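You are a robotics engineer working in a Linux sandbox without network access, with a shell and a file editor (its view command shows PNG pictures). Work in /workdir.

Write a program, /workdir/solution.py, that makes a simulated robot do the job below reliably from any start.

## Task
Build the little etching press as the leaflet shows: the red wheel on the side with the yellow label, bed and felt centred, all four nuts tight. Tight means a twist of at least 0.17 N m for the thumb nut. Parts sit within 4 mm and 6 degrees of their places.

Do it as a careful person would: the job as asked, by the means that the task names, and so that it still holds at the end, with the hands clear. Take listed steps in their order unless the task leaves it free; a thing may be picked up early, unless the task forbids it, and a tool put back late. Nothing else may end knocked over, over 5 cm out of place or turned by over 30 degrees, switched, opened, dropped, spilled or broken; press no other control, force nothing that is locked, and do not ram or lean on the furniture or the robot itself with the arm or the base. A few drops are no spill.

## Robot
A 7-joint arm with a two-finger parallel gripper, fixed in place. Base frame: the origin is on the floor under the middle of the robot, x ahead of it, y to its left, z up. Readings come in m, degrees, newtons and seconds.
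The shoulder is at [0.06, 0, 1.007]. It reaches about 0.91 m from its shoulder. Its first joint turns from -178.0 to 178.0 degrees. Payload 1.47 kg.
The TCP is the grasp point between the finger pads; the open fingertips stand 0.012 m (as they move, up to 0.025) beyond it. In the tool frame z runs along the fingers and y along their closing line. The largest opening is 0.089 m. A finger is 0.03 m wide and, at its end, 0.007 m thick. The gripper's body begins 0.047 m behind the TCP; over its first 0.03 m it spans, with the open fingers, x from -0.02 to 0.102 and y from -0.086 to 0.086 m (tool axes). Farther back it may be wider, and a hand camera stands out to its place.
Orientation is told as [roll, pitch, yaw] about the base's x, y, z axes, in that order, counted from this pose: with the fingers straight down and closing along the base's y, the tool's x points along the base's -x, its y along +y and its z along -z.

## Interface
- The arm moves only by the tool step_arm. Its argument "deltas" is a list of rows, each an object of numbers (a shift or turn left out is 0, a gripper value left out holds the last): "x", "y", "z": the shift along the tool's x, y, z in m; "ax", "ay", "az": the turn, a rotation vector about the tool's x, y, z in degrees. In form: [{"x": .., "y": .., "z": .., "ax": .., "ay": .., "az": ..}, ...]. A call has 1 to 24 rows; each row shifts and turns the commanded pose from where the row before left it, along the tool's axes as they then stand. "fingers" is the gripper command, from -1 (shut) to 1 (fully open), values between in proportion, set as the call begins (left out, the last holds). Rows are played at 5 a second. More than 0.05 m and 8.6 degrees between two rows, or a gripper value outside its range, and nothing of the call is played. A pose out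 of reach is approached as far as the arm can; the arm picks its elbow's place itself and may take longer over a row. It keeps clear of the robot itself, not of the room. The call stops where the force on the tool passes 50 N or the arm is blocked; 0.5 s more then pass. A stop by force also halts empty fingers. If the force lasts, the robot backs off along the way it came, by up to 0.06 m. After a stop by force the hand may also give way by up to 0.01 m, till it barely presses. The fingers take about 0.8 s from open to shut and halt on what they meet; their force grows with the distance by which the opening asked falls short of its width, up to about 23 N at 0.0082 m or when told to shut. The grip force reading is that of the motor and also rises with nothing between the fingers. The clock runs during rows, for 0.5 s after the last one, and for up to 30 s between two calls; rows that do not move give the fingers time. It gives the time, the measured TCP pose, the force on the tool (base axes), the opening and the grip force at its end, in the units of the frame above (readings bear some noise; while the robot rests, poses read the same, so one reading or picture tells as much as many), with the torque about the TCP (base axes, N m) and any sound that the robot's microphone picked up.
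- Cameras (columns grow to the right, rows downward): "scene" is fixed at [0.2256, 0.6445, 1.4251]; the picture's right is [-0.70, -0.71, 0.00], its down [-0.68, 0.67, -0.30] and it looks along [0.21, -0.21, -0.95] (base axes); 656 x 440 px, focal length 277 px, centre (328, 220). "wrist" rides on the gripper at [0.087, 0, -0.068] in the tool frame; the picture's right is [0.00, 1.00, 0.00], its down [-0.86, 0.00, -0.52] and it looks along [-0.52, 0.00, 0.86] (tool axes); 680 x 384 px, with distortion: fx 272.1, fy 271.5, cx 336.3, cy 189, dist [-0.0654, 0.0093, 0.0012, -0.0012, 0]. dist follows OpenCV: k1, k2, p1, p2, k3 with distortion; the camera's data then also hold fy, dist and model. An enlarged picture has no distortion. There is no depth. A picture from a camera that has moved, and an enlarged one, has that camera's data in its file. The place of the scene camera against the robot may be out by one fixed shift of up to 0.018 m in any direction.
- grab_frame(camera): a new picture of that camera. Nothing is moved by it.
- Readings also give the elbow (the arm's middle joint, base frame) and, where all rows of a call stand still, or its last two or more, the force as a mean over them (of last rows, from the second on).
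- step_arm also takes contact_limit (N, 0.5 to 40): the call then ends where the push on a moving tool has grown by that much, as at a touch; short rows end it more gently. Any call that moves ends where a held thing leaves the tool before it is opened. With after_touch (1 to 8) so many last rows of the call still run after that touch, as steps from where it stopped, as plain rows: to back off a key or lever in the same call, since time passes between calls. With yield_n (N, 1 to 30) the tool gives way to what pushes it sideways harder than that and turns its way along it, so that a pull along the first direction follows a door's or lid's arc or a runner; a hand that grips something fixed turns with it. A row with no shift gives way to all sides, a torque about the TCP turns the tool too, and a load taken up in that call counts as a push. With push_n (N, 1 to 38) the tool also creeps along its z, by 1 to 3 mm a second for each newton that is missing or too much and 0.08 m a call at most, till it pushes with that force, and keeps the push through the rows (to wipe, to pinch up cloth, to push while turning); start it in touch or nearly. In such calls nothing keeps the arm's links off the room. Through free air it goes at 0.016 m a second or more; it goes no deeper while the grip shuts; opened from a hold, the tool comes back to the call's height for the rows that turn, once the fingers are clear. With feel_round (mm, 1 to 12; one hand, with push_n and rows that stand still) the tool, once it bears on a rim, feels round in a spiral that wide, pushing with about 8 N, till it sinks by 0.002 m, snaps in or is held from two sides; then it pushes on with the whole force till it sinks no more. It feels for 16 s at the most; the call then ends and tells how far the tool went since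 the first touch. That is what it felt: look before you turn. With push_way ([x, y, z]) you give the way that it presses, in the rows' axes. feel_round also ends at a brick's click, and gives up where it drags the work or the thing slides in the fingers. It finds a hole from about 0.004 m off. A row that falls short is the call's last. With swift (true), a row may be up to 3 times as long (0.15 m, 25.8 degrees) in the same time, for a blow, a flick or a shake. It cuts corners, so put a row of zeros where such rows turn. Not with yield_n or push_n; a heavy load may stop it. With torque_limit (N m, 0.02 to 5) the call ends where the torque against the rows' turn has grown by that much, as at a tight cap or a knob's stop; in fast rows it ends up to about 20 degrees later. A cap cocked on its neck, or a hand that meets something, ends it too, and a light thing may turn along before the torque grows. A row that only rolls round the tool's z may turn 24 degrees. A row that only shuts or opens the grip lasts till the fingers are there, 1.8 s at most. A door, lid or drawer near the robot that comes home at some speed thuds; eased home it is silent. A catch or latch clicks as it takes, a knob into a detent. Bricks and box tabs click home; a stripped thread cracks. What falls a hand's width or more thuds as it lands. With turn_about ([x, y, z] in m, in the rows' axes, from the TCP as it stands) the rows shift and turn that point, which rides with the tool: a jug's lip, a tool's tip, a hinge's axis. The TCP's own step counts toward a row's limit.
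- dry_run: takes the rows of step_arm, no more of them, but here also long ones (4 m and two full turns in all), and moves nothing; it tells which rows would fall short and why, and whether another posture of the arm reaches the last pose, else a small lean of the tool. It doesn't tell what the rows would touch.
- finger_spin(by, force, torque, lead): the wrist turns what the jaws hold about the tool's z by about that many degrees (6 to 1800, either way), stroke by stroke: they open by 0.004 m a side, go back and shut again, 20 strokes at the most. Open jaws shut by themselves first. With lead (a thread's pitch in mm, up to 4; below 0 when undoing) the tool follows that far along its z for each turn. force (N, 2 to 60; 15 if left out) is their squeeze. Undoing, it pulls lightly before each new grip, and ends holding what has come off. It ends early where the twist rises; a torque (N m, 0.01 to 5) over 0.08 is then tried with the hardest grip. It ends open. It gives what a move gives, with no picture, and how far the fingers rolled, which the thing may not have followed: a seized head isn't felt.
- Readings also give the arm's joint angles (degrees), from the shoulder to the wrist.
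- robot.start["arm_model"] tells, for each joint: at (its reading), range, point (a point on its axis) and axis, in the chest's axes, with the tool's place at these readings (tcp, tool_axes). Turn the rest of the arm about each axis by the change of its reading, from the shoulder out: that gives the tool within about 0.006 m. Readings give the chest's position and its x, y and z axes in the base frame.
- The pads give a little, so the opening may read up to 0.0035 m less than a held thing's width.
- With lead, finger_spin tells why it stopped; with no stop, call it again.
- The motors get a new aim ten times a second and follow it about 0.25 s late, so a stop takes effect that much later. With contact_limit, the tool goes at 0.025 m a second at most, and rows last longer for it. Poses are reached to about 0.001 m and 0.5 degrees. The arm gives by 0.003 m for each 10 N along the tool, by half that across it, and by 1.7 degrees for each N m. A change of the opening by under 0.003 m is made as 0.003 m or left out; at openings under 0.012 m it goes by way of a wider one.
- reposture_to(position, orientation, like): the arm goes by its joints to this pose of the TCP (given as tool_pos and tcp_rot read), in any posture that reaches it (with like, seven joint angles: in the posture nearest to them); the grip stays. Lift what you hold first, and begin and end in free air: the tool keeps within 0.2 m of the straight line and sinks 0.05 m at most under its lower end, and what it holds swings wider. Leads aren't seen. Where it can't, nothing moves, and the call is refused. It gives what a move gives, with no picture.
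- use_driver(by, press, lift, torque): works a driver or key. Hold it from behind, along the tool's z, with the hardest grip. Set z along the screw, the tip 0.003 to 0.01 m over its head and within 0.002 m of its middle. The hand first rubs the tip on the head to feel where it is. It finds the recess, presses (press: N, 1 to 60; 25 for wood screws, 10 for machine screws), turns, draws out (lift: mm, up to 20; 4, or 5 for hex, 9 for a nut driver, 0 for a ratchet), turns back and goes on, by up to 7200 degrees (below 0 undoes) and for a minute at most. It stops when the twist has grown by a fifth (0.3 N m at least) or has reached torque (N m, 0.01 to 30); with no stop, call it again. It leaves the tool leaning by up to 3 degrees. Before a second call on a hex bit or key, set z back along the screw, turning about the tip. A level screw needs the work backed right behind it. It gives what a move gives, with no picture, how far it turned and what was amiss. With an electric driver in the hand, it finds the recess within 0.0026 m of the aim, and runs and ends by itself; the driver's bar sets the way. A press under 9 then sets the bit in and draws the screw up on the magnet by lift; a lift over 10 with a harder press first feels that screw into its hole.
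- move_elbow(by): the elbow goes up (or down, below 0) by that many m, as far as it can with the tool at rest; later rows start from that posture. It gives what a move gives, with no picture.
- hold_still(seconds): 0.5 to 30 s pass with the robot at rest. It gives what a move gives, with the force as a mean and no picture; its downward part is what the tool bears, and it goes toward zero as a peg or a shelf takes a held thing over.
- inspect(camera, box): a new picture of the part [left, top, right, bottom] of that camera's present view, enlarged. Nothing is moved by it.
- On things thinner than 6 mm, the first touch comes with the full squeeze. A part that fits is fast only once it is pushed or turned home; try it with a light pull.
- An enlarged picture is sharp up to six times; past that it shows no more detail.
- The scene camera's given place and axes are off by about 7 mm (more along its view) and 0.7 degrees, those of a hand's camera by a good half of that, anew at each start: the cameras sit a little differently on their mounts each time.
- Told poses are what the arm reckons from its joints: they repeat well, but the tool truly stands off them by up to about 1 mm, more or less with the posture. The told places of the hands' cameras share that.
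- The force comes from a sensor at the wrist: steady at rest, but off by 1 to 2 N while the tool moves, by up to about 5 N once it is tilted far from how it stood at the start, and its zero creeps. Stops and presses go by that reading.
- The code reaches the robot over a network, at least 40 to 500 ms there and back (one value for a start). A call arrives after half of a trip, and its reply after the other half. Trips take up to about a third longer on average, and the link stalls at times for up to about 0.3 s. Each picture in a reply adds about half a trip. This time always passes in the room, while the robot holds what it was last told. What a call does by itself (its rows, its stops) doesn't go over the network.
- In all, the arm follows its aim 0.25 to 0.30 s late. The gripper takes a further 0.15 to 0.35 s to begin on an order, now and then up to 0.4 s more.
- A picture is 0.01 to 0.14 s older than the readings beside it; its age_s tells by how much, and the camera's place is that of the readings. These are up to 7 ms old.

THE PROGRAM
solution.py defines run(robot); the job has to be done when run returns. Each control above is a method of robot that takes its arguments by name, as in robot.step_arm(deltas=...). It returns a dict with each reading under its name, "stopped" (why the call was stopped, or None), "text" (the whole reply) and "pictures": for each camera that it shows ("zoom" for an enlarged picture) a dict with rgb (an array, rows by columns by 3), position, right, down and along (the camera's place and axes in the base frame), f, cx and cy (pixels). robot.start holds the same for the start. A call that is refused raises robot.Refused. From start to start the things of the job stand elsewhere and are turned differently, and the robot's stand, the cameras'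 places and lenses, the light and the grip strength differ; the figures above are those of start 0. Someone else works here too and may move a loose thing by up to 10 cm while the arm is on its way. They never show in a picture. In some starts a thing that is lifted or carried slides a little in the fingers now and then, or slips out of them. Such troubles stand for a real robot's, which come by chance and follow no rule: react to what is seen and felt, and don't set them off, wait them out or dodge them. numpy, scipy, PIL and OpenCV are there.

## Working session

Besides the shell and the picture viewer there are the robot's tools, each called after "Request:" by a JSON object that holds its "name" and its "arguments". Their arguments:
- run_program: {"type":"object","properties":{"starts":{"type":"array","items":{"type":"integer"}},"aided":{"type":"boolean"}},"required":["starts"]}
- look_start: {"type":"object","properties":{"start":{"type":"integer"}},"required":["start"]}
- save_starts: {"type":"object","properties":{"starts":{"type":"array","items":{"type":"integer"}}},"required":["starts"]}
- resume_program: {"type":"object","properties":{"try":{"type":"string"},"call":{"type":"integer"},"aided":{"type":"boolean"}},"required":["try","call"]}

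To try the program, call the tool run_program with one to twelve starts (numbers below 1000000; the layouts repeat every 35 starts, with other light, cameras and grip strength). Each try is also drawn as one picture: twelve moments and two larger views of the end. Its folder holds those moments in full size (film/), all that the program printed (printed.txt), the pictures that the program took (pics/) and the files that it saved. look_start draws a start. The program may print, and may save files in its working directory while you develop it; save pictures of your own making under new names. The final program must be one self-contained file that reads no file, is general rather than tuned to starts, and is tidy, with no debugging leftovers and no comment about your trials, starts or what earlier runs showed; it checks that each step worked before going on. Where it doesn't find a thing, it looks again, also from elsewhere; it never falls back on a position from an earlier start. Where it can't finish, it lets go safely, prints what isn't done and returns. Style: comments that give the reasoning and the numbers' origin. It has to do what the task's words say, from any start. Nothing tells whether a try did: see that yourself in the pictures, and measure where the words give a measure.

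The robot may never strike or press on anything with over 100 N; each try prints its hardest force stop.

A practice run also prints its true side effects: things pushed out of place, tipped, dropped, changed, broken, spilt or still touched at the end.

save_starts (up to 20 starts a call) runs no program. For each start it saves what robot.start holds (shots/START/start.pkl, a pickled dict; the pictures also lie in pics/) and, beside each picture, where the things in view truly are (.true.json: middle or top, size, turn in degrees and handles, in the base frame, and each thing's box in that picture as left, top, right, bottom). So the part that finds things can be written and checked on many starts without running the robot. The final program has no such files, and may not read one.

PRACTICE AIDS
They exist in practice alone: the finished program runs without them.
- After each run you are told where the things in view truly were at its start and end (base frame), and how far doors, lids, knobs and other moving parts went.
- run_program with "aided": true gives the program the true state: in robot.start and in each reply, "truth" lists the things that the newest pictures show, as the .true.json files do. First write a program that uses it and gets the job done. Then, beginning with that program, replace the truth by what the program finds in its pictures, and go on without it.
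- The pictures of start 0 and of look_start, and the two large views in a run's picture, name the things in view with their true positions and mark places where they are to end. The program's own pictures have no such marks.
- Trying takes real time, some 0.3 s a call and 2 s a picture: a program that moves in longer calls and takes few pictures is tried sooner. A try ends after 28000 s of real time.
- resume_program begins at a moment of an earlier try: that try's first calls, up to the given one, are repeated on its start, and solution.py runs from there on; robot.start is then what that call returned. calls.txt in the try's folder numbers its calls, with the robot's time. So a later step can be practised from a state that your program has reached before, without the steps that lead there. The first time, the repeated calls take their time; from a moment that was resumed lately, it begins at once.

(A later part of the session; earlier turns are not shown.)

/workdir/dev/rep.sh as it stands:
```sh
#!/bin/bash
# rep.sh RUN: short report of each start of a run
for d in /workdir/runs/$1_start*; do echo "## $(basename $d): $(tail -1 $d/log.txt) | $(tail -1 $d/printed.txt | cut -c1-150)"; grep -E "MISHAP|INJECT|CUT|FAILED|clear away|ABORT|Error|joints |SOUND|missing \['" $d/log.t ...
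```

```bash
cd /workdir; dev/rep.sh 021 30; df -h /workdir | tail -1
```

```text
## 021_start36:   2068 END cpu 576 MB 407 | Looking again: no way was found to take the yoke bar.
   492   INJECT blind
   561 MISHAP in set_down : the felt had to be put down by touch
   744   INJECT drop top roller F[ -3.5  14.3 123.8] up[-0.  0. -1.] yaw 0.1
   745 MISHAP in advance : injected slip
   767     missing ['top roller'] pic 24
   792 MISHAP in advance : a top roller is missing
  1159   INJECT drop yoke bar F[ -7.9  42.8 130.7] up[ 0.  0. -1.] yaw -179.9
  1160 MISHAP in advance : injected slip
  1219   clear away yoke bar
  1219 MISHAP in clear_away : no way was found to take the yoke bar
  1284   clear away yoke bar
  1284 MISHAP in clear_away : no way was found to take the yoke bar
  1345   clear away yoke bar
  1345 MISHAP in clear_away : no way was found to take the yoke bar
  1482   clear away yoke bar
  1482 MISHAP in clear_away : no way was found to take the yoke bar
  1546 MISHAP in advance : what was taken for the yoke bar may be something else
  1569     missing ['yoke bar'] pic 64
  1569 MISHAP in advance : a yoke bar is missing
  1631   clear away yoke bar
  1631 MISHAP in clear_away : no way was found to take the yoke bar
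  1692   clear away yoke bar
  1692 MISHAP in clear_away : no way was found to take the yoke bar
  1752   clear away yoke bar
  1752 MISHAP in clear_away : no way was found to take the yoke bar
  1810   clear away yoke bar
  1810 MISHAP in clear_away : no way was found to take the yoke bar
  1874 MISHAP in advance : what was taken for the yoke bar may be something else
  1900     missing ['yoke bar'] pic 85
  1900 MISHAP in advance : a yoke bar is missing
## 021_start38:   2700 END cpu 347 MB 412 | The press is built.
   290   INJECT blind
   382 MISHAP in set_down : the drive roller had to be put down by touch
   550   INJECT drop bed F[ -1.1  -4.1 127.1] up[ 0. -0. -1.] yaw -0.1
   552 MISHAP in advance : injected slip
   627 MISHAP in grip : the jaws did not get the bed
   770   clear away top roller
   924   INJECT drop top roller F[  7.9  21.8 128.7] up[ 0. -0.  1.] yaw 0.1
   926 MISHAP in advance : injected slip
   946     missing ['top roller'] pic 32
   970 MISHAP in advance : a top roller is missing
  1184 MISHAP in check_load : the pressure block slipped from the jaws
  1551   INJECT drop thumb nut F[ 17.9  47.1 120.6] up[-0.01 -0.    1.  ] yaw -19.3
  1552 MISHAP in advance : injected slip
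  1619   clear away thumb nut
  1641 MISHAP in grip : the fingers met something beside the thumb nut
  1710   clear away thumb nut
## 021_start39:   3661 END cpu 709 MB 408 | Looking again: a thumb nut is missing.
   132 MISHAP in grip : the jaws did not get the bearing
   444   INJECT blind
   520 MISHAP in set_down : the bed had to be put down by touch
   607   INJECT drop bed F[  8.2  -0.2 126.8] up[ 0. -0. -1.] yaw 0.1
   609 MISHAP in advance : injected slip
  1068   INJECT drop yoke bar F[  0.3  36.7 130.7] up[-0. -0. -1.] yaw 0.1
  1069 MISHAP in advance : injected slip
  1262   PLACE FAILED
  1280 MISHAP in advance : the yoke bar would not go in
  1453   PLACE FAILED
  1470 MISHAP in advance : the yoke bar would not go in
  1521 MISHAP in examine : the yoke bar is not where it was
  1538     missing ['yoke bar'] pic 60
  1690   PLACE FAILED
  1706 MISHAP in advance : the yoke bar would not go in
  1723     missing ['yoke bar'] pic 68
  1896   PLACE FAILED
  1914 MISHAP in advance : the yoke bar would not go in
  1977 MISHAP in examine : the yoke bar is not where it was
  2036 MISHAP in advance : what was taken for the yoke bar may be something else
  2063     missing ['yoke bar'] pic 84
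  2063 MISHAP in advance : a yoke bar is missing
  2144 MISHAP in examine : the yoke bar is not where it was
  2190    ELBOW joints  [ -5.5  45.8  56.9  71.7 -25.9  76.6 -69.2] [  9.7  36.2  29.1  72.7  -4.8  73.  -80.1] 
  2199 MISHAP in examine : the yoke bar is not where it was
  2227     missing ['yoke bar'] pic 91
  2271 MISHAP in advance : a yoke bar is missing
  2295     missing ['yoke bar'] pic 94
  2338 MISHAP in advance : a yoke bar is missing
  2483   INJECT drop thumb nut F[ 33.4  42.3 121.2] up[-0.  0.  1.] yaw -14.3
## 021_start45:   3016 END cpu 682 MB 408 | Looking again: a thumb nut is missing.
   281   INJECT blind
   373 MISHAP in set_down : the drive roller had to be put down by touch
   616   INJECT drop felt F[ 15.6  -2.1 125.3] up[-0. -0.  1.] yaw 179.8
   618 MISHAP in advance : injected slip
   635     missing ['felt'] pic 20
   651 MISHAP in advance : a felt is missing
   965   clear away pressure block
  1078   clear away pressure block
  1183    ELBOW joints  [  1.3  56.8  65.8  87.8 -64.6 121.3 -13.3] [ 36.9  35.4  10.   91.4 -36.1  97.1 -30.1] 
  1244   PLACE FAILED
  1265 MISHAP in advance : the pressure block would not go in
  1474   INJECT drop yoke bar F[  9.5 -59.  129.3] up[ 0.  0. -1.] yaw 0.2
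  1475 MISHAP in advance : injected slip
  1632   INJECT drop thumb nut F[ 25.7  24.9 120.8] up[ 0. -0.  1.] yaw -9.3
  1634 MISHAP in advance : injected slip
  1636    SOUND heard: thud
  1658     missing ['thumb nut'] pic 65
  2412 MISHAP in advance : a thumb nut is missing
  2436     missing ['thumb nut'] pic 77
  2436 MISHAP in advance : a thumb nut is missing
  2486     missing ['thumb nut'] pic 79
  2525 MISHAP in advance : a thumb nut is missing
  2550     missing ['thumb nut'] pic 82
  2550 MISHAP in advance : a thumb nut is missing
  2600     missing ['thumb nut'] pic 84
  2600 MISHAP in advance : a thumb nut is missing
  2647     missing ['thumb nut'] pic 86
  2683 MISHAP in advance : a thumb nut is missing
  2713     missing ['thumb nut'] pic 89
  2713 MISHAP in advance : a thumb nut is missing
## 021_start46:   1778 END cpu 954 MB 502 | Looking again: a top roller is missing.
    73     missing ['yoke bar'] pic 2
   129     missing ['yoke bar'] pic 3
   330 MISHAP in check_load : the bearing slipped from the jaws
   372   clear away bearing
   641 MISHAP in check_load : the bed slipped from the jaws
   732   INJECT drop bed F[  3.7   8.8 121.2] up[-0. -0.  1.] yaw 179.8
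   734 MISHAP in advance : injected slip
  1004   INJECT blind
  1054    SOUND heard: thud, thud
  1056 MISHAP in set_down : the top roller had to be put down by touch
  1082     missing ['top roller', 'yoke bar'] pic 33
  1130 MISHAP in advance : a top roller is missing
  1167     missing ['top roller', 'yoke bar'] pic 36
  1211 MISHAP in advance : a top roller is missing
  1242     missing ['top roller', 'yoke bar'] pic 39
  1242 MISHAP in advance : a top roller is missing
  1298     missing ['top roller', 'yoke bar'] pic 41
  1298 MISHAP in advance : a top roller is missing
  1357     missing ['top roller', 'yoke bar'] pic 43
  1401 MISHAP in advance : a top roller is missing
  1431     missing ['top roller', 'yoke bar'] pic 46
  1431 MISHAP in advance : a top roller is missing
  1490     missing ['top roller', 'yoke bar'] pic 48
  1490 MISHAP in advance : a top roller is missing
  1546     missing ['top roller', 'yoke bar'] pic 50
  1588 MISHAP in advance : a top roller is missing
  1617     missing ['top roller', 'yoke bar'] pic 53
  1617 MISHAP in advance : a top roller is missing
  1676     missing ['top roller', 'yoke bar'] pic 55
  1676 MISHAP in advance : a top roller is missing
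## 021_start47:   1432 END cpu 752 MB 407 | Looking again: a top roller is missing.
   123   INJECT drop bearing F[-19.   45.9 121. ] up[0. 0. 1.] yaw -0.1
   124    SOUND heard: thud
   124 MISHAP in advance : injected slip
   162   clear away bearing
   244 MISHAP in check_load : the bearing slipped from the jaws
   302 MISHAP in check_load : the bearing slipped from the jaws
   428   clear away bearing
   826   INJECT drop top roller F[ -5.8  11.5 128.5] up[-0.  0. -1.] yaw -0.0
   828 MISHAP in advance : injected slip
   849     missing ['top roller'] pic 33
   882 MISHAP in advance : a top roller is missing
   901     missing ['top roller'] pic 36
   944 MISHAP in advance : a top roller is missing
   970     missing ['top roller'] pic 39
   970 MISHAP in advance : a top roller is missing
  1017     missing ['top roller'] pic 41
  1017 MISHAP in advance : a top roller is missing
  1064     missing ['top roller'] pic 43
  1103 MISHAP in advance : a top roller is missing
  1125     missing ['top roller'] pic 46
  1125 MISHAP in advance : a top roller is missing
  1172     missing ['top roller'] pic 48
  1172 MISHAP in advance : a top roller is missing
  1223     missing ['top roller'] pic 50
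  1266 MISHAP in advance : a top roller is missing
  1291     missing ['top roller'] pic 53
  1291 MISHAP in advance : a top roller is missing
  1337     missing ['top roller'] pic 55
  1337 MISHAP in advance : a top roller is missing
  1383     missing ['top roller'] pic 57
## 021_start50:   1569 END cpu 733 MB 406 | Looking again: a top roller is missing.
   127 MISHAP in check_load : the bearing slipped from the jaws
   367   INJECT drop drive roller F[  9.4  14.  146.3] up[ 0. -0.  1.] yaw 0.1
   369 MISHAP in advance : injected slip
   417   clear away drive roller
   658   INJECT blind
   728 MISHAP in set_down : the felt had to be put down by touch
   793   clear away felt
   793 MISHAP in clear_away : no way was found to take the felt
   830   clear away felt
   830 MISHAP in clear_away : no way was found to take the felt
  1033 MISHAP in check_load : the top roller slipped from the jaws
  1050     missing ['top roller'] pic 40
  1077 MISHAP in advance : a top roller is missing
  1101     missing ['top roller'] pic 43
  1101 MISHAP in advance : a top roller is missing
  1148     missing ['top roller'] pic 45
  1148 MISHAP in advance : a top roller is missing
  1194     missing ['top roller'] pic 47
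  1234 MISHAP in advance : a top roller is missing
  1257     missing ['top roller'] pic 50
  1257 MISHAP in advance : a top roller is missing
  1308     missing ['top roller'] pic 52
  1308 MISHAP in advance : a top roller is missing
  1357     missing ['top roller'] pic 54
  1402 MISHAP in advance : a top roller is missing
  1427     missing ['top roller'] pic 57
  1427 MISHAP in advance : a top roller is missing
  1474     missing ['top roller'] pic 59
  1474 MISHAP in advance : a top roller is missing
  1520     missing ['top roller'] pic 61
## 021_start53:   1015 END cpu 464 MB 402 | Looking again: a bearing is missing.
   134   INJECT drop bearing F[ -6.1  36.1 121.4] up[ 0. -0.  1.] yaw -0.0
   136 MISHAP in advance : injected slip
   173   clear away bearing
   211 MISHAP in grip : the fingers met something beside the bearing
   253   clear away bearing
   291 MISHAP in grip : the fingers met something beside the bearing
   408   clear away bearing
   438 MISHAP in grip : the fingers met something beside the bearing
   480   clear away bearing
   552 MISHAP in advance : what was taken for the bearing may be something else
   571     missing ['bearing'] pic 22
   571 MISHAP in advance : a bearing is missing
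   611     missing ['bearing'] pic 24
   611 MISHAP in advance : a bearing is missing
   683 MISHAP in examine : the bearing is not where it was
   702     missing ['bearing'] pic 28
   702 MISHAP in advance : a bearing is missing
   749     missing ['bearing'] pic 30
   749 MISHAP in advance : a bearing is missing
   836 MISHAP in examine : the bearing is not where it was
   912 MISHAP in examine : the bearing is not where it was
   935     missing ['bearing'] pic 36
   935 MISHAP in advance : a bearing is missing
  1015 ABORT
/dev/vda        252G  7.5G   74G  10% /
```

```bash
cd /workdir; ls runs/021_start50 | tr '\n' ' '; echo; cat dev/t31.py; cat dev/t27.py; sed -n 1,137p dev/x_debug.py
```

```text
calls.txt d002_survey.pkl d003_ex_bearing.pkl d004_mishap.pkl d005_update.pkl d006_ex_bearing.pkl d007_hand_bearing.pkl d008_ex_bearing.pkl d009_ex_bearing.pkl d010_hand_bearing.pkl d011_ex_bearing.pkl d012_ex_driveroller.pkl d013_mishap.pkl d014_update.pkl d015_ex_driveroller.pkl d016_hand_driveroller.pkl d017_ex_driveroller.pkl d018_hand_driveroller.pkl d019_ex_driveroller.pkl d020_ex_bed.pkl d021_hand_bed.pkl d022_ex_bed.pkl d023_ex_felt.pkl d024_mishap.pkl d025_update.pkl d027_ex_felt.pkl d028_mishap.pkl d029_update.pkl d030_ex_felt.pkl d031_mishap.pkl d032_update.pkl d033_ex_felt.pkl d034_hand_felt.pkl d035_ex_felt.pkl d036_ex_toproller.pkl d037_hand_toproller.pkl d038_ex_toproller.pkl d039_mishap.pkl d040_update.pkl d042_mishap.pkl d043_update.pkl d044_mishap.pkl d045_update.pkl d046_mishap.pkl d047_update.pkl d049_mishap.pkl d050_update.pkl d051_mishap.pkl d052_update.pkl d053_mishap.pkl d054_update.pkl d056_mishap.pkl d057_update.pkl d058_mishap.pkl d059_update.pkl d060_mishap.pkl d061_update.pkl film film.png log.txt o001_frame.jpg o002_survey.jpg o003_ex_bearing.jpg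 o004_mishap.jpg o005_update.jpg o006_ex_bearing.jpg o007_hand_bearing.jpg o008_ex_bearing.jpg o009_ex_bearing.jpg o010_hand_bearing.jpg o011_ex_bearing.jpg o012_ex_driveroller.jpg o013_mishap.jpg o014_update.jpg o015_ex_driveroller.jpg o016_hand_driveroller.jpg o017_ex_driveroller.jpg o018_hand_driveroller.jpg o019_ex_driveroller.jpg o020_ex_bed.jpg o021_hand_bed.jpg o022_ex_bed.jpg o023_ex_felt.jpg o024_mishap.jpg o025_update.jpg o026_slabs.jpg o027_ex_felt.jpg o028_mishap.jpg o029_update.jpg o030_ex_felt.jpg o031_mishap.jpg o032_update.jpg o033_ex_felt.jpg o034_hand_felt.jpg o035_ex_felt.jpg o036_ex_toproller.jpg o037_hand_toproller.jpg o038_ex_toproller.jpg o039_mishap.jpg o040_update.jpg o041_slabs.jpg o042_mishap.jpg o043_update.jpg o044_mishap.jpg o045_update.jpg o046_mishap.jpg o047_update.jpg o048_slabs.jpg o049_mishap.jpg o050_update.jpg o051_mishap.jpg o052_update.jpg o053_mishap.jpg o054_update.jpg o055_slabs.jpg o056_mishap.jpg o057_update.jpg o058_mishap.jpg o059_update.jpg o060_mishap.jpg o061_update.jpg o062_slabs.jpg pics printed.txt solution.py 
exec(open('/workdir/dev/sv.py').read())
np.set_printoptions(suppress=True,precision=1,linewidth=200)
# is a part found again that lies in the frame?
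for f in sorted(glob.glob(sys.argv[1])):
    for shape in [NAMES[n] for n in sys.argv[2:]]:
        D,V,b=load(f); w=b.world
        old=[p for p in w.parts if p.shape is shape and np.linalg.norm((p.middle-w.frame[:3,3])[:2])<60]
        if old: w.parts.remove(old[0])
        elif not w.missing(shape): continue
        out=f[len('runs/'):]+' '+shape.name+' on top: %s'%bool(old and [p for p in w.parts if p.seat and p.middle[2]>old[0].middle[2]+3])
        for sought in (None,shape):
            b.scout.sought=sought; n=len(w.parts); t=time.time(); b.scout.discover(V)
            out+=' | %.0fs '%(time.time()-t)+' '.join('%s %.2f %s'%(p.shape.name,p.score,apply(inv(w.frame),p.middle)) for p in w.parts[n:])
            if not w.missing(shape): break
        print(out,flush=True)
import pickle,glob,sys,os,numpy as np
np.set_printoptions(suppress=True,precision=1)
for f in sorted(glob.glob(sys.argv[1]+'/d*.pkl')):
    D=pickle.load(open(f,'rb')); o=os.path.basename(f)
    T={t['name']:t for t in D['truth']}
    for n in sys.argv[2:]:
        if n in T: o+=' | %s %s %s %s'%(n,1000*np.array(T[n]['centre']),T[n]['yaw'],T[n]['tilt'])
    print(o)


# ======================= DEBUG =======================
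import pickle, time as _time, traceback, sys as _sys
LOG = open('log.txt', 'w')
np.set_printoptions(suppress=True, precision=2, linewidth=200)
_D = dict(t=0, truth={}, n=0, b=None, last=[])
def log(*a): print('%6.0f' % _D['t'], *a, file=LOG, flush=True)
_N = {DRIVE: 'drive roller', BED: 'press bed', FELT: 'felt pad', ROLLER: 'top roller', BEARING: 'brass bearing', BLOCK: 'pressure block', YOKE: 'yoke bar', NUT: 'thumb nut', FRAME: 'press frame'}
def vs_truth(shape, T):
    c = apply(T, shape.middle); L = [t for t in _D['last'] if t['name'] == _N.get(shape)]
    if not L: return ''
    t = min(L, key=lambda t: np.linalg.norm(1000 * np.array(t['centre']) - c))
    return 'err %s true tilt %s yaw %s' % ((c - 1000 * np.array(t['centre'])).round(1), t['tilt'], t['yaw'])
def in_frame(T):
    w = _D['b'].world
    if FRAME not in w.fixtures: return ''
    L = inv(w.frame) @ T
    return 'F%s up%s yaw %.1f' % (L[:3, 3].round(1), L[:3, 2].round(2), heading(L[:3, 0]))
def snap(tag, views, items, sc=1):
    ims = []
    for v in views:
        im = np.ascontiguousarray(v.rgb[..., ::-1])
        for sh, T in items:
            for p in v.project(apply(T, sh.point[shown_edges(sh, T, v, [i for i in items if list(i)[1] is not T])])):
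                cv2.circle(im, tuple(int(round(16 * x)) for x in p), 6, (255, 0, 255), -1, cv2.LINE_AA, 4)
        ims.append(im)
    _D['n'] += 1
    cv2.imwrite('o%03d_%s.jpg' % (_D['n'], tag.replace(' ', '')), np.vstack(ims) if ims[0].shape[1] > 1000 else np.hstack(ims), [1, 80])
    return _D['n']
def dump(tag, views, **more):
    w = _D['b'].world
    keep = lambda v: dict(rgb=cv2.imencode('.jpg', v.rgb, [1, 97])[1], told=v.told, f=v.f, centre=v.centre, tool=v.tool, opening=v.opening)
    with open('d%03d_%s.pkl' % (_D['n'], tag.replace(' ', '')), 'wb') as f:
        pickle.dump(dict(views=[keep(v) for v in views], mount=_D['b'].arm.mount, wood=_D['b'].arm.wood, bench=w.bench, top=w.top, truth=_D['last'],
                         things=[(t.shape.name, t.pose, SEATS.index(t.seat) if t.seat else None) for t in w.things()], **more), f)
def wrapm(cls, name, before=None, after=None):
    old = getattr(cls, name)
    def new(self, *a, **k):
        if before: before(self, *a, **k)
        try: r = old(self, *a, **k)
        except Mishap as m:
            if not getattr(m, 'logged', 0):
                m.logged = 1; log('MISHAP in', name, ':', m)
                if name == 'go': a_ = _D['b'].arm; log('    joints', a_.joints, 'model', a_.solve(_D['goal'][None]), 'gap', np.round(gap(a_.tool, _D['goal']), 1), a_.tool[:3, 3])
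                if _P: snap('mishap', _P[-2:], _D['b'].world.things()) if _P[-1].size[0] == _P[-2].size[0] else 0; dump('mishap', _P[-4:])
            raise
        except Exception as m:
            if not getattr(m, 'logged', 0): m.logged = 1; log('Error', traceback.format_exc())
            raise
        if after: after(self, r, *a, **k)
        return r
    setattr(cls, name, new)
_P = []
def _read(self, reply):
    _D['t'] = reply['t']
    _D['text'] = reply['text']
    for line in reply['text'].splitlines():
        if any(k in line.lower() for k in ('sound', 'heard', 'thud', 'crack', 'click')): log('   SOUND', line)
wrapm(Arm, 'read', before=_read)
def _pic(self, r, *a): _P.append(r); del _P[:-12]
wrapm(Arm, 'picture', after=_pic)
def _play(self, r, poses, *a, **k):
    if not r or _D.get('v'): log('     play', k.get('stride'), self.stopped[:60], 'F', self.force, 'M', self.moment, in_frame(self.tool @ _D['b'].world.load.pose if _D['b'].world.load else self.tool))
wrapm(Arm, 'play', after=_play)
wrapm(Arm, 'spin', after=lambda s, r, **k: log('   spin', k['by'], k['torque'], s.stopped, in_frame(s.tool), s.joints, [l for l in _D['text'].splitlines() if 'roll' in l][:1]))
wrapm(Scout, 'follow_slabs', after=lambda s, r, slabs: ([log('  slab', p.shape.name, in_frame(p.pose), vs_truth(p.shape, p.pose)) for p in slabs], snap('slabs', _P[-4::2], slabs)))
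wrapm(Scout, 'close_views')
wrapm(Arm, 'raise_elbow', before=lambda s: _D.update(j=s.joints), after=lambda s, r: s.joints is _D['j'] or log('   ELBOW joints ', _D['j'], s.joints, s.stopped))
_finish = Builder.finish
def _retest(self):
    if TEST_NUTS and not self.open_seats():
        for nut in [p for p in self.world.parts if p.shape is NUT]:
            seat = nut.seat; nut.seat = None
            self.scout.examine(nut); self.fitter.grip(nut, self.planner.to_seat(nut, seat))
            self.arm.spin(by=90, force=15, torque=0.17, lead=1.0); log(_D['text'])
            self.fitter.let_go(self.world.frame @ seat.pose); nut.seat = seat
    _finish(self)
Builder.finish = _retest
TEST_NUTS = False
def _things(tag, views):
    w = _D['b'].world
    for t in w.things():
        if not t.seat and (tag == 'survey' or id(t) not in _D.get('ids', ())): log('   ', tag, t.shape.name, '%.2f' % t.score, t.middle.round(0), 'up', t.pose[:3, 2].round(2))
    _D['ids'] = {id(t): t for t in w.things()}
    log('    missing', [s.name for s in _N if s is not FRAME and w.missing(s) > 0], 'pic', snap(tag, views, w.things())); dump(tag, views)
wrapm(Scout, 'measure_frame', after=lambda s, r, T, wide: (log('frame', r, T[:3, 3], s.world.fixtures.get(FRAME) and (s.world.frame[:3, 3], heading(s.world.frame[:3, 0]), s.world.fixtures[FRAME].score), 'mount', s.arm.mount[:3, 3], rotvec(s.arm.mount), s.arm.wood), r and snap('frame', _P[-9::3], s.world.things())))
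wrapm(Scout, 'find_leaflet')
wrapm(Scout, 'find_frame')
wrapm(Scout, 'find_boards', after=lambda s, r, views: _things('survey', views))
wrapm(Scout, 'update', after=lambda s, r, views: _things('update', views))
def _ex(s, r, part):
    V = [v for v in _P[-4:]]; V = V[::2] if (np.abs(apply(inv(s.world.frame), part.middle)[:2]) < (95, 50)).all() else V[2:]
    log('  examine', part.shape.name, '%.2f' % part.score, 'moved', (part.middle - _D['was']).round(1), in_frame(part.pose), vs_truth(part.shape, part.pose), 'frame', (inv(_D['F']) @ s.world.frame)[:3, 3], '%.2f' % heading((inv(_D['F']) @ s.world.frame)[:3, 0]), 'pic', snap('ex_' + part.shape.name, V, [part]))
    dump('ex_' + part.shape.name, V, index=s.world.things().index(part))
wrapm(Scout, 'examine', before=lambda s, p: _D.update(was=p.middle, F=s.world.frame), after=_ex)
def _plan(s, m, part, goals, drop, *a):
    log('  plan', part.shape.name, len(goals), m and 'c%.1f w%d tip%s lean %s %d lift %d' % (m.cost, m.width, apply(m.grasp, [0, 0, fingertip(m.width)]).round(1), m.start is not None and round(angle((m.start @ m.grasp)[:3, 2], -Z)), angle((m.goal @ m.grasp)[:3, 2], -Z), m.lift))
wrapm(Planner, 'plan', after=_plan)
wrapm(Fitter, 'grip', after=lambda s, r, part, move: log('  grip', '%.1f' % s.arm.opening, 'off', (inv(move.start @ move.grasp) @ s.arm.tool)[:3, 3], 'F', s.arm.force, 'j', s.arm.joints))
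wrapm(Fitter, 'lift')
wrapm(Pilot, 'check_load')
def _look(s, r, goal, sure):
    p = s.world.load; v = _P[-1]; T = v.tool @ p.pose
    log('  in hand', p.pose[:3, 3] - _D['H'][:3, 3], rotvec(p.pose @ inv(_D['H'])), '%.2f' % match(p.shape, T, [v], s.world.things()), vs_truth(p.shape, T), 'goal', (inv(goal) @ r)[:3, 3], 'pic', snap('hand_' + p.shape.name, [v], [(p.shape, T), (FRAME, r @ inv(goal) @ s.world.frame)]))
    dump('hand_' + p.shape.name, [v], held=_D['H'], width=p.width, name=p.shape.name, goal=goal)
wrapm(Fitter, 'look_at_load', before=lambda s, *a: _D.update(H=s.world.load.pose), after=_look)
wrapm(Fitter, 'lower', before=lambda s, *a: _D.update(v=1), after=lambda s, r, *a: (_D.update(v=0), log('  lowered, left %.1f' % r)))
wrapm(Fitter, 'place', after=lambda s, r, *a: r or log('  PLACE FAILED'))
wrapm(Pilot, 'go', before=lambda s, poses, stride: _D.update(goal=poses[-1]))
wrapm(Builder, 'advance', before=lambda s, seat: (_D.update(v=0), log('== seat', SEATS.index(seat), seat.shape.name, s.tries[seat], 'cpu %.0f' % _time.process_time())))
class Abort(BaseException): pass
def _guard(s, seat):
    if s.tries[seat] > 11 or _D.get("fail", 0) > 5 or _D['t'] > 4200: raise Abort()
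wrapm(Builder, 'advance', before=_guard)
wrapm(Fitter, 'place', after=lambda s, r, *a: r or _D.update(fail=_D.get('fail', 0) + 1))
wrapm(Builder, 'clear_away', before=lambda s, p, *a: log('  clear away', p.shape.name))
wrapm(Builder, 'set_down'); wrapm(Builder, 'recover'); wrapm(Builder, 'recheck'); wrapm(Scout, 'survey')
_init = Builder.__init__
def _binit(self, robot):
    _D['b'] = self; _init(self, robot)
Builder.__init__ = _binit
class _Spy:
    def __init__(self, robot): self._r = robot
    def __getattr__(self, name):
        v = getattr(self._r, name)
        if name != 'inspect': return v
        def f(**k):
            r = v(**k); _D['last'] = r.get('truth') or []; return r
        return f
_run = run
def run(robot):
    try: _run(_Spy(robot))
    except Abort: log('ABORT')
    except BaseException:
        log(traceback.format_exc()); raise
    finally: log('END cpu %.0f' % _time.process_time(), 'MB', __import__('resource').getrusage(0).ru_maxrss // 1024)
```

```bash
cd /workdir; cat dev/b_view.py
```

```text
# ---------------------------------------------------------------------------
# Pictures, and fitting a shape's edges to them
# ---------------------------------------------------------------------------
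# Taken relative to the brightness, an edge is as strong in shadow as in full
# light. 7 % is several times the grain and less than a faint true edge.
FAINT = 0.07

# Ranges of log brightness, log(red / green) and log(green / blue), each counted
# from the bench's wood, which cancels the light and the camera's colour cast.
PAINTS = {
    "green": [(-9, 0.2), (-9, -0.26), (-0.35, 0.25)],
    "grey": [(-9, 9), (-0.32, 0.04), (-0.52, -0.16)],  # glossy steel and black may have any brightness
    "paper": [(-0.5, 9), (-0.3, -0.04), (-0.42, -0.12)],
    "cream": [(0.05, 9), (-0.26, -0.05), (-0.25, -0.07)],
    "wood": [(-1.3, 0.5), (-0.1, 0.25), (-0.12, 0.4)],
    "brass": [(-9, 9), (-0.3, 0.45), (0.2, 9)],
    "yellow": [(-1, 9), (-0.15, 0.12), (0.22, 9)],
    "blue": [(-9, 9), (-9, -0.05), (-9, -0.5)],
    "red": [(-9, 9), (0.35, 9), (-0.4, 0.25)],
}
PALE = "grey", "paper", "cream"
WOOD = 4.8, 0.28, 0.42  # the same three for light wood, till it has been seen


def tones(rgb):
    logs = np.log(rgb.astype(np.float32) + 4)
    return logs @ np.float32([[1 / 3, 1, 0], [1 / 3, -1, 1], [1 / 3, 0, -1]])


def wood_tone(rgb, guess):
    """The typical tone of a picture's wood, or the guess where it shows too little of it."""
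    values = tones(rgb[::4, ::4]).reshape(-1, 3)
    wood = (np.abs(values - guess) < (0.6, 0.13, 0.15)).all(1)
    return np.median(values[wood], 0) if wood.mean() > 0.1 else np.array(guess)


def drawn_once(method):
    """Keep what a View has worked out from its picture."""
    def kept(self, *args):
        if (method, args) not in self._drawn:
            self._drawn[method, args] = method(self, *args)
        return self._drawn[method, args]
    return kept


class View:
    """A picture without distortion, and where its camera stood.

    mount is the wrist camera's true place against its told one. All views
    share one such matrix, so a new calibration applies to old pictures.
    """

    def __init__(self, picture, mount, wood):
        self.rgb = np.asarray(picture["rgb"], np.uint8)
        # The exposure changes from picture to picture, the colour cast does not.
        self.wood = np.float32([wood_tone(self.rgb, wood)[0], *wood[1:]])
        axes = np.array([picture["right"], picture["down"], picture["along"]]).T
        self.told = pose(Rotation.from_matrix(axes).as_matrix(), 1000 * np.array(picture["position"]))
        self.mount = mount
        self.tool = self.opening = None
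        self.f, self.centre = picture["f"], np.array([picture["cx"], picture["cy"]]) - 0.5
        self.size = np.array(self.rgb.shape[1::-1])
        self.blockers = []
        self._drawn = {}

    def redrawn(self, rgb, f, centre):
        """Another picture from the same camera."""
        view = copy.copy(self)
        view.rgb, view.f, view.centre = rgb, f, centre
        view.size, view._drawn = np.array(rgb.shape[1::-1]), {}
        return view

    @property
    def camera(self):
        return self.told @ self.mount

    @property
    def eye(self):
        return self.camera[:3, 3]

    def project(self, points):
        local = apply(inv(self.camera), points)
        return self.centre + self.f * local[..., :2] / np.maximum(local[..., 2:], 1e-3)

    def ray(self, pixels):
        flat = (np.asarray(pixels, float) - self.centre) / self.f
        return unit(np.concatenate([flat, np.ones_like(flat[..., :1])], -1) @ self.camera[:3, :3].T)

    def on_plane(self, pixels, height):
        ray = self.ray(pixels)
        return self.eye + ray * (height - self.eye[2]) / ray[..., 2:]

    def shows(self, points, others=()):
        """Which points lie in the picture and not behind the hand or one of the other things."""
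        pixels = self.project(points)
        shown = ((pixels >= 3) & (pixels < self.size - 3)).all(-1)
        shown[shown] = in_sight(points[shown], self.eye, [*self.blockers, *others])
        return shown

    def scale(self, point):
        """Pixels per mm at that point."""
        return self.f / max(apply(inv(self.camera), point)[2], 1.0)

    def crop(self, point, radius, scale):
        """What lies within radius mm of the point, at scale pixels per mm or less; None if unseen."""
        ratio, middle = min(1.0, scale / self.scale(point)), self.project(point)
        half = 1.3 * radius * self.scale(point) + 4
        low, high = (np.clip(middle + side * half, 0, self.size).astype(int) for side in (-1, 1))
        if (high - low).min() * ratio < 12 or apply(inv(self.camera), point)[2] < 20:
            return None
        rgb = cv2.resize(self.rgb[low[1]:high[1], low[0]:high[0]], None, fx=ratio, fy=ratio,
                         interpolation=cv2.INTER_AREA)
        return self.redrawn(rgb, self.f * ratio, (self.centre - low + 0.5) * ratio - 0.5)

    def relief(self):
        """The picture with its faint steps from wood to wood stretched, and all else blanked."""
        tone = tones(self.blurred(0.8))
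        wood = cv2.erode(np.float32(self.paints(("wood",))[0] > 0), np.ones((5, 5)))[..., None]
        local = cv2.GaussianBlur(tone * wood, (0, 0), 8) / (cv2.GaussianBlur(wood, (0, 0), 8)[..., None] + 1e-6)
        rgb = np.clip(128 + (tone - local) * wood * (250, 400, 400), 0, 255).astype(np.uint8)
        return self.redrawn(rgb, self.f, self.centre)

    def cover(self, solids, margin=0.0):
        """The pixels taken up by these (corners, pose) pairs, grown by margin mm."""
        mask = np.zeros(self.rgb.shape[:2], np.uint8)
        for corners, T in solids:
            points = apply(T, corners)
            outline = cv2.convexHull(np.clip(self.project(points), -2e4, 2e4).round().astype(np.int32))
            cv2.fillConvexPoly(mask, outline, 1)
            cv2.polylines(mask, [outline], True, 1, 1 + min(int(2 * margin * self.scale(points.mean(0))), 50))
        return mask > 0

    @drawn_once
    def clear(self):
        """The pixels that the hand leaves free."""
        return ~self.cover([(corners, T) for solids, T in self.blockers for corners in solids.each])

    @drawn_once
    def blurred(self, sigma):
        return cv2.GaussianBlur(self.rgb.astype(np.float32), (0, 0), sigma)

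    @drawn_once
    def paints(self, names):
        """For each of these paints, how well each pixel fits it, from -1 to 1."""
        planes, softness = cv2.split(tones(self.blurred(0.8)) - self.wood), (0.15, 0.04, 0.04)
        fits = [np.min([np.minimum(plane - low, high - plane) / soft
                        for plane, (low, high), soft in zip(planes, PAINTS[name], softness)], 0) for name in names]
        # What is burnt out has lost its tint, and may be any pale paint.
        burnt = (functools.reduce(np.minimum, cv2.split(self.blurred(0.8))) - 195) / 15
        return np.float16(np.clip([np.maximum(fit, burnt) if name in PALE else fit for name, fit in zip(names, fits)], -1, 1))

    @drawn_once
    def striking(self):
        """The pixels that differ in tone from their wide surroundings, as glaring wood does not."""
        step = round(self.f / 65)
        ground = cv2.resize(cv2.medianBlur(np.ascontiguousarray(self.rgb[::step, ::step]), 35), self.size)
        return np.abs(tones(self.blurred(0.8)) - tones(ground)) @ np.float32([1, 1, 1]) > 0.15

    @drawn_once
    def edges(self):
        """For each of 8 directions, how clearly an edge runs that way at each pixel, from 0 to 127."""
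        image = self.blurred(0.8)
        gx, gy = (cv2.Sobel(image, -1, *order, scale=0.25) / (image + 25) for order in ((1, 0), (0, 1)))
        xx, yy, xy = (np.einsum("ijk,ijk->ij", a, b) for a, b in ((gx, gx), (gy, gy), (gx, gy)))
        energy = xx + yy + 1e-9
        crest = 127 * energy / cv2.dilate(energy, np.ones((3, 3))) * energy / (energy + FAINT ** 2)
        return [np.uint8(crest * ((np.sin(a) ** 2 * xx - np.sin(2 * a) * xy + np.cos(a) ** 2 * yy) / energy) ** 5 + 0.5)
                for a in np.float32(np.arange(8) * np.pi / 8)]

    @drawn_once
    def edge_maps(self, spread):
        """The same for edges within spread pixels. A wide spread needs only every step-th pixel."""
        step = spread // 4 + 1
        disc = cv2.getStructuringElement(cv2.MORPH_ELLIPSE, (2 * round(spread / step - 0.5 + 0.5 / step) + 1,) * 2)
        pooled = [cv2.dilate(edges, np.ones((step, step)), anchor=(0, 0))[::step, ::step] for edges in self.edges()]
        maps = np.array([cv2.GaussianBlur(cv2.dilate(edges, disc), (0, 0), (0.3 + 0.5 * spread) / step) for edges in pooled])
        # Clutter has edges in all directions and so tells little.
        return np.int8(maps) - np.int8(maps.sum(0, np.int16) // 16), step


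def lookup(image, pixels):
    pixels = np.asarray(pixels, np.float32)
    flat = pixels.reshape(len(pixels), -1, 2)
    found = cv2.remap(image, flat, None, cv2.INTER_LINEAR, borderMode=cv2.BORDER_REPLICATE)
    return found.reshape(pixels.shape[:-1] + image.shape[2:])


def shown_edges(shape, T, view, others=()):
    index = shape.seen_edges(apply(inv(T), view.eye))
    return index[view.shows(apply(T, shape.point[index]), others)]


def match_edges(shape, T, view, index, reach):
    """Search across each edge sample, up to reach mm, for a step in colour.

    Returns the points, the picture normals, the offsets found (pixels) and how
    distinct each step is (0 to 1).
    """
    points = apply(T, shape.point[index])
    pixels = view.project(points)
    along = view.project(points + 0.1 * shape.along[index] @ T[:3, :3].T) - pixels
    length = np.linalg.norm(along, axis=1)
    along = unit(along)
    normal = along[:, ::-1] * (1, -1)
    scale = view.scale(apply(T, shape.middle))
    span = max(reach * scale, 2.5)
    stride = 1 if span < 14 else 2 if span < 36 else 4
    offsets = stride * np.arange(-np.ceil(span / stride) - 1, np.ceil(span / stride) + 2)
    grid = pixels[:, None] + offsets[:, None] * normal[:, None]
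    image = view.blurred(0.8 * stride)
    profile = sum(lookup(image, grid + k * stride * along[:, None]) for k in (-2, 0, 2)) / 3
    change = profile[:, 2:] - profile[:, :-2]
    step = np.linalg.norm(change, axis=2)
    contrast = np.linalg.norm(change / (profile[:, 1:-1] + 25), axis=2)
    distinct = contrast ** 2 / (contrast ** 2 + FAINT ** 2)
    peak = np.zeros(step.shape, bool)
    peak[:, 1:-1] = (step[:, 1:-1] >= step[:, 2:]) & (step[:, 1:-1] > step[:, :-2])
    merit = peak * distinct * contrast ** 0.25 * np.exp(-(offsets[1:-1] / span) ** 2)
    best = np.clip(merit.argmax(1), 1, step.shape[1] - 2)
    row = np.arange(len(best))
    a, b, c = step[row, best - 1], step[row, best], step[row, best + 1]
    found = offsets[best + 1] + stride * np.clip((c - a) / np.maximum(2 * (2 * b - a - c), 1e-6), -0.5, 0.5)
    # An edge seen almost end-on has no reliable direction in the picture.
    weight = distinct[row, best] * peak[row, best] * (length > 0.025 * scale)
    return points, normal, found, weight


def edge_equations(shape, T, view, index, reach):
    """Linear equations, in mm across the line of sight, that move the edges onto their matches.

    Returns each point, the direction in which it should move, by how much, and
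    a weight that falls to zero for matches much farther off than the rest.
    """
    points, normal, found, weight = match_edges(shape, T, view, index, reach)
    camera = view.camera
    local = apply(inv(camera), points)
    across = np.c_[normal, -(normal * local[:, :2]).sum(1) / local[:, 2]] @ camera[:3, :3].T
    miss = found * local[:, 2] / view.f
    limit = max(1.2 * reach, 2.5 * np.median(local[:, 2]) / view.f)
    return points, across, miss, weight * np.clip(1 - (miss / limit) ** 2, 0, 1) ** 2


def motion_columns(points, across, centre):
    """How a shift, and a turn (rad) about centre, move each point in its direction."""
    return np.c_[across, np.cross(points - centre, across)]


def stiffness(play, axes=np.eye(3)):
    """The weight matrix for a pose that is known to so many mm and degrees about these axes."""
    both = np.kron(np.eye(2), axes[:3, :3])
    return both @ np.diag(np.r_[play[:3], np.radians(play[3:])] ** -2.0) @ both.T


FREE, UPRIGHT = stiffness([20, 20, 20, 60, 60, 60]), stiffness([20, 20, 20, 0.01, 0.01, 60])


def fit(shape, T, views, reaches, others=(), prior=FREE):
    """Move the shape, one step for each reach, till its edges lie on those in the views."""
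    first = T
    for reach in reaches:
        H = prior.copy()
        g = prior @ np.r_[first[:3, 3] - T[:3, 3], np.radians(rotvec(first @ inv(T)))]
        for view in views:
            index = shown_edges(shape, T, view, others)
            if len(index) > 5:
                points, across, miss, weight = edge_equations(shape, T, view, index, reach)
                J = motion_columns(points, across, T[:3, 3])
                H += J.T @ (J * weight[:, None])
                g += J.T @ (weight * miss)
        # The damping keeps a step small along what the views hardly tell.
        T = nudged(T, np.linalg.solve(H + stiffness([3, 3, 3, 10, 10, 10]), g))
    return T


def agreement(shape, T, views, others=(), slack=0.5, doubt=0.0):
    """The share of the shape's visible edges that the views show within slack mm.

    An edge that is hidden by another thing, or is out of the picture, counts as doubt of a miss.
    """
    hits = count = 0
    for view in views:
        facing = shape.seen_edges(apply(inv(T), view.eye))
        index = facing[view.shows(apply(T, shape.point[facing]), others)]
        count += doubt * (len(facing) - len(index))
        if len(index) > 5:
            _, _, found, weight = match_edges(shape, T, view, index, 2 * slack)
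            pixels = max(slack * view.scale(T[:3, 3]), 0.8)
            hits += (weight * np.exp(-0.5 * (found / pixels) ** 2)).sum()
            count += len(index)
    return hits / (count + 10)
```

```bash
cd /workdir; grep -n -A22 "== seat 5 top roller 1" runs/021_start50/log.txt | cut -c1-220; python3 -c "
import cv2,numpy as np
a=cv2.imread('runs/021_start50/o040_update.jpg'); print(a.shape)
cv2.imwrite('m.png',cv2.resize(a,None,fx=0.6,fy=0.6,interpolation=cv2.INTER_AREA))
a=cv2.imread('runs/021_start50/o041_slabs.jpg'); print(a.shape)
cv2.imwrite('m1.png',a)"
```

```text
137:   926 == seat 5 top roller 1 cpu 288
138-   941   examine top roller 0.46 moved [ 0.2 -0.6  0.1] F[-232.4 -148.7   20.5] up[-0.08  0.24 -0.97] yaw 108.0 err [ 0.1 -0.3  0.1] true tilt 7 yaw -132.0 frame [0. 0. 0.] 0.00 pic 36
139-   941   plan top roller 48 c2.7 w26 tip[ 0.  -0.   5.9] lean 15 0 lift 0
140-   962   grip 25.5 off [-0.06  1.05  0.32] F [-0.5  0.2  0.3] j [ 72.4  28.   20.2 117.8 -40.6  30.2 -14.1]
141-   970   in hand [-0.07  0.06 -0.72] [0.01 0.38 0.05] 0.74 err [1.3 0.2 1.2] true tilt 22 yaw 119.0 goal [ 0.81 -0.04 -0.  ] pic 37
142-   980      play 1.5 stopped in row 4: the force on the tool changed by as much a F [ 0.1  0.1 -2.1] M [-0.03  0.04 -0.01] F[ 1.2 -0.1 69.6] up[ 0.  0. -1.] yaw 0.0
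143-   982      play None  F [ 0.2  0.4 -0.5] M [ 0.02 -0.01  0.  ] F[ 1.   0.3 69.5] up[ 0.    0.01 -1.  ] yaw 0.0
144-   983      play None  F [-0.6 -0.6  2.9] M [ 0.03 -0.06 -0.01] F[ 0.9  0.3 69.5] up[ 0.    0.01 -1.  ] yaw 0.0
145-   985      play None  F [-0.8 -1.1  3. ] M [ 0.06 -0.09 -0.01] F[ 0.9  0.4 69.6] up[ 0.  0. -1.] yaw 0.0
146-   986      play None  F [-1.5 -1.8  4.6] M [ 0.04 -0.11 -0.02] F[ 0.9  0.5 69.5] up[ 0.  0. -1.] yaw 0.0
147-   988      play None  F [-0.5 -1.5  5.7] M [ 0.09 -0.18 -0.03] F[ 0.9  0.5 69.5] up[ 0.    0.01 -1.  ] yaw -0.1
148-   989      play None  F [0.6 1.9 2.5] M [ 0.14 -0.13  0.03] F[ 1.2  0.1 69.5] up[-0.  0. -1.] yaw 0.0
149-   989   lowered, left 1.0
150-   993 == seat 5 top roller 2 cpu 291
151-  1007   examine top roller 0.56 moved [-2.1 -2.2  0.1] F[ 0.6 -2.6 68.6] up[ 0.12 -0.   -0.99] yaw 179.5 err [-0.4 -0.   0.1] true tilt 22 yaw 120.0 frame [ 0.3  -0.35  0.01] -0.02 pic 38
152-  1007   plan top roller 48 c1.6 w26 tip[ 0.  -0.  -7.4] lean 0 0 lift 0
153-  1030   grip 25.5 off [0.54 0.41 0.03] F [-0.6  1.   0.4] j [ 55.   14.7   5.4 123.6  -2.2  41.8  32.5]
154-  1033      play 4 stopped in row 11: the held thing left the tool; the command F [-0.3  0.5  0.3] M [-0.12  0.   -0.01] F[  1.6  -2.6 109.3] up[-0. -0.  1.] yaw 0.0
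155-  1033 MISHAP in check_load : the top roller slipped from the jaws
156-  1050     missing ['top roller'] pic 40
157-  1077   slab bed F[ 1.2 -0.4 46.5] up[0. 0. 1.] yaw -0.3 err [ 0.1 -0.1 -0.1] true tilt 0 yaw -61.0
158-  1077   slab felt F[-0.1 -0.7 52.5] up[ 0. -0.  1.] yaw -0.6 err [ 0.2 -1.1  0.3] true tilt 0 yaw 119.0
159-  1077 == seat 5 top roller 3 cpu 320
--
184:  1427 == seat 5 top roller 10 cpu 646
185-  1427 MISHAP in advance : a top roller is missing
186-  1474     missing ['top roller'] pic 59
187:  1474 == seat 5 top roller 11 cpu 691
188-  1474 MISHAP in advance : a top roller is missing
189-  1520     missing ['top roller'] pic 61
190-  1563   slab bed F[ 0.8 -0.3 46.5] up[ 0. -0.  1.] yaw -0.6 err [ 0.1 -0.1  0.1] true tilt 0 yaw -61.0
191-  1563   slab felt F[-0.9 -0.4 52.5] up[-0.  0.  1.] yaw -0.6 err [ 0.1 -0.7  0.5] true tilt 0 yaw 119.0
192-  1569 ABORT
193-  1569 END cpu 733 MB 406
(2280, 2000, 3)
(385, 1360, 3)
```

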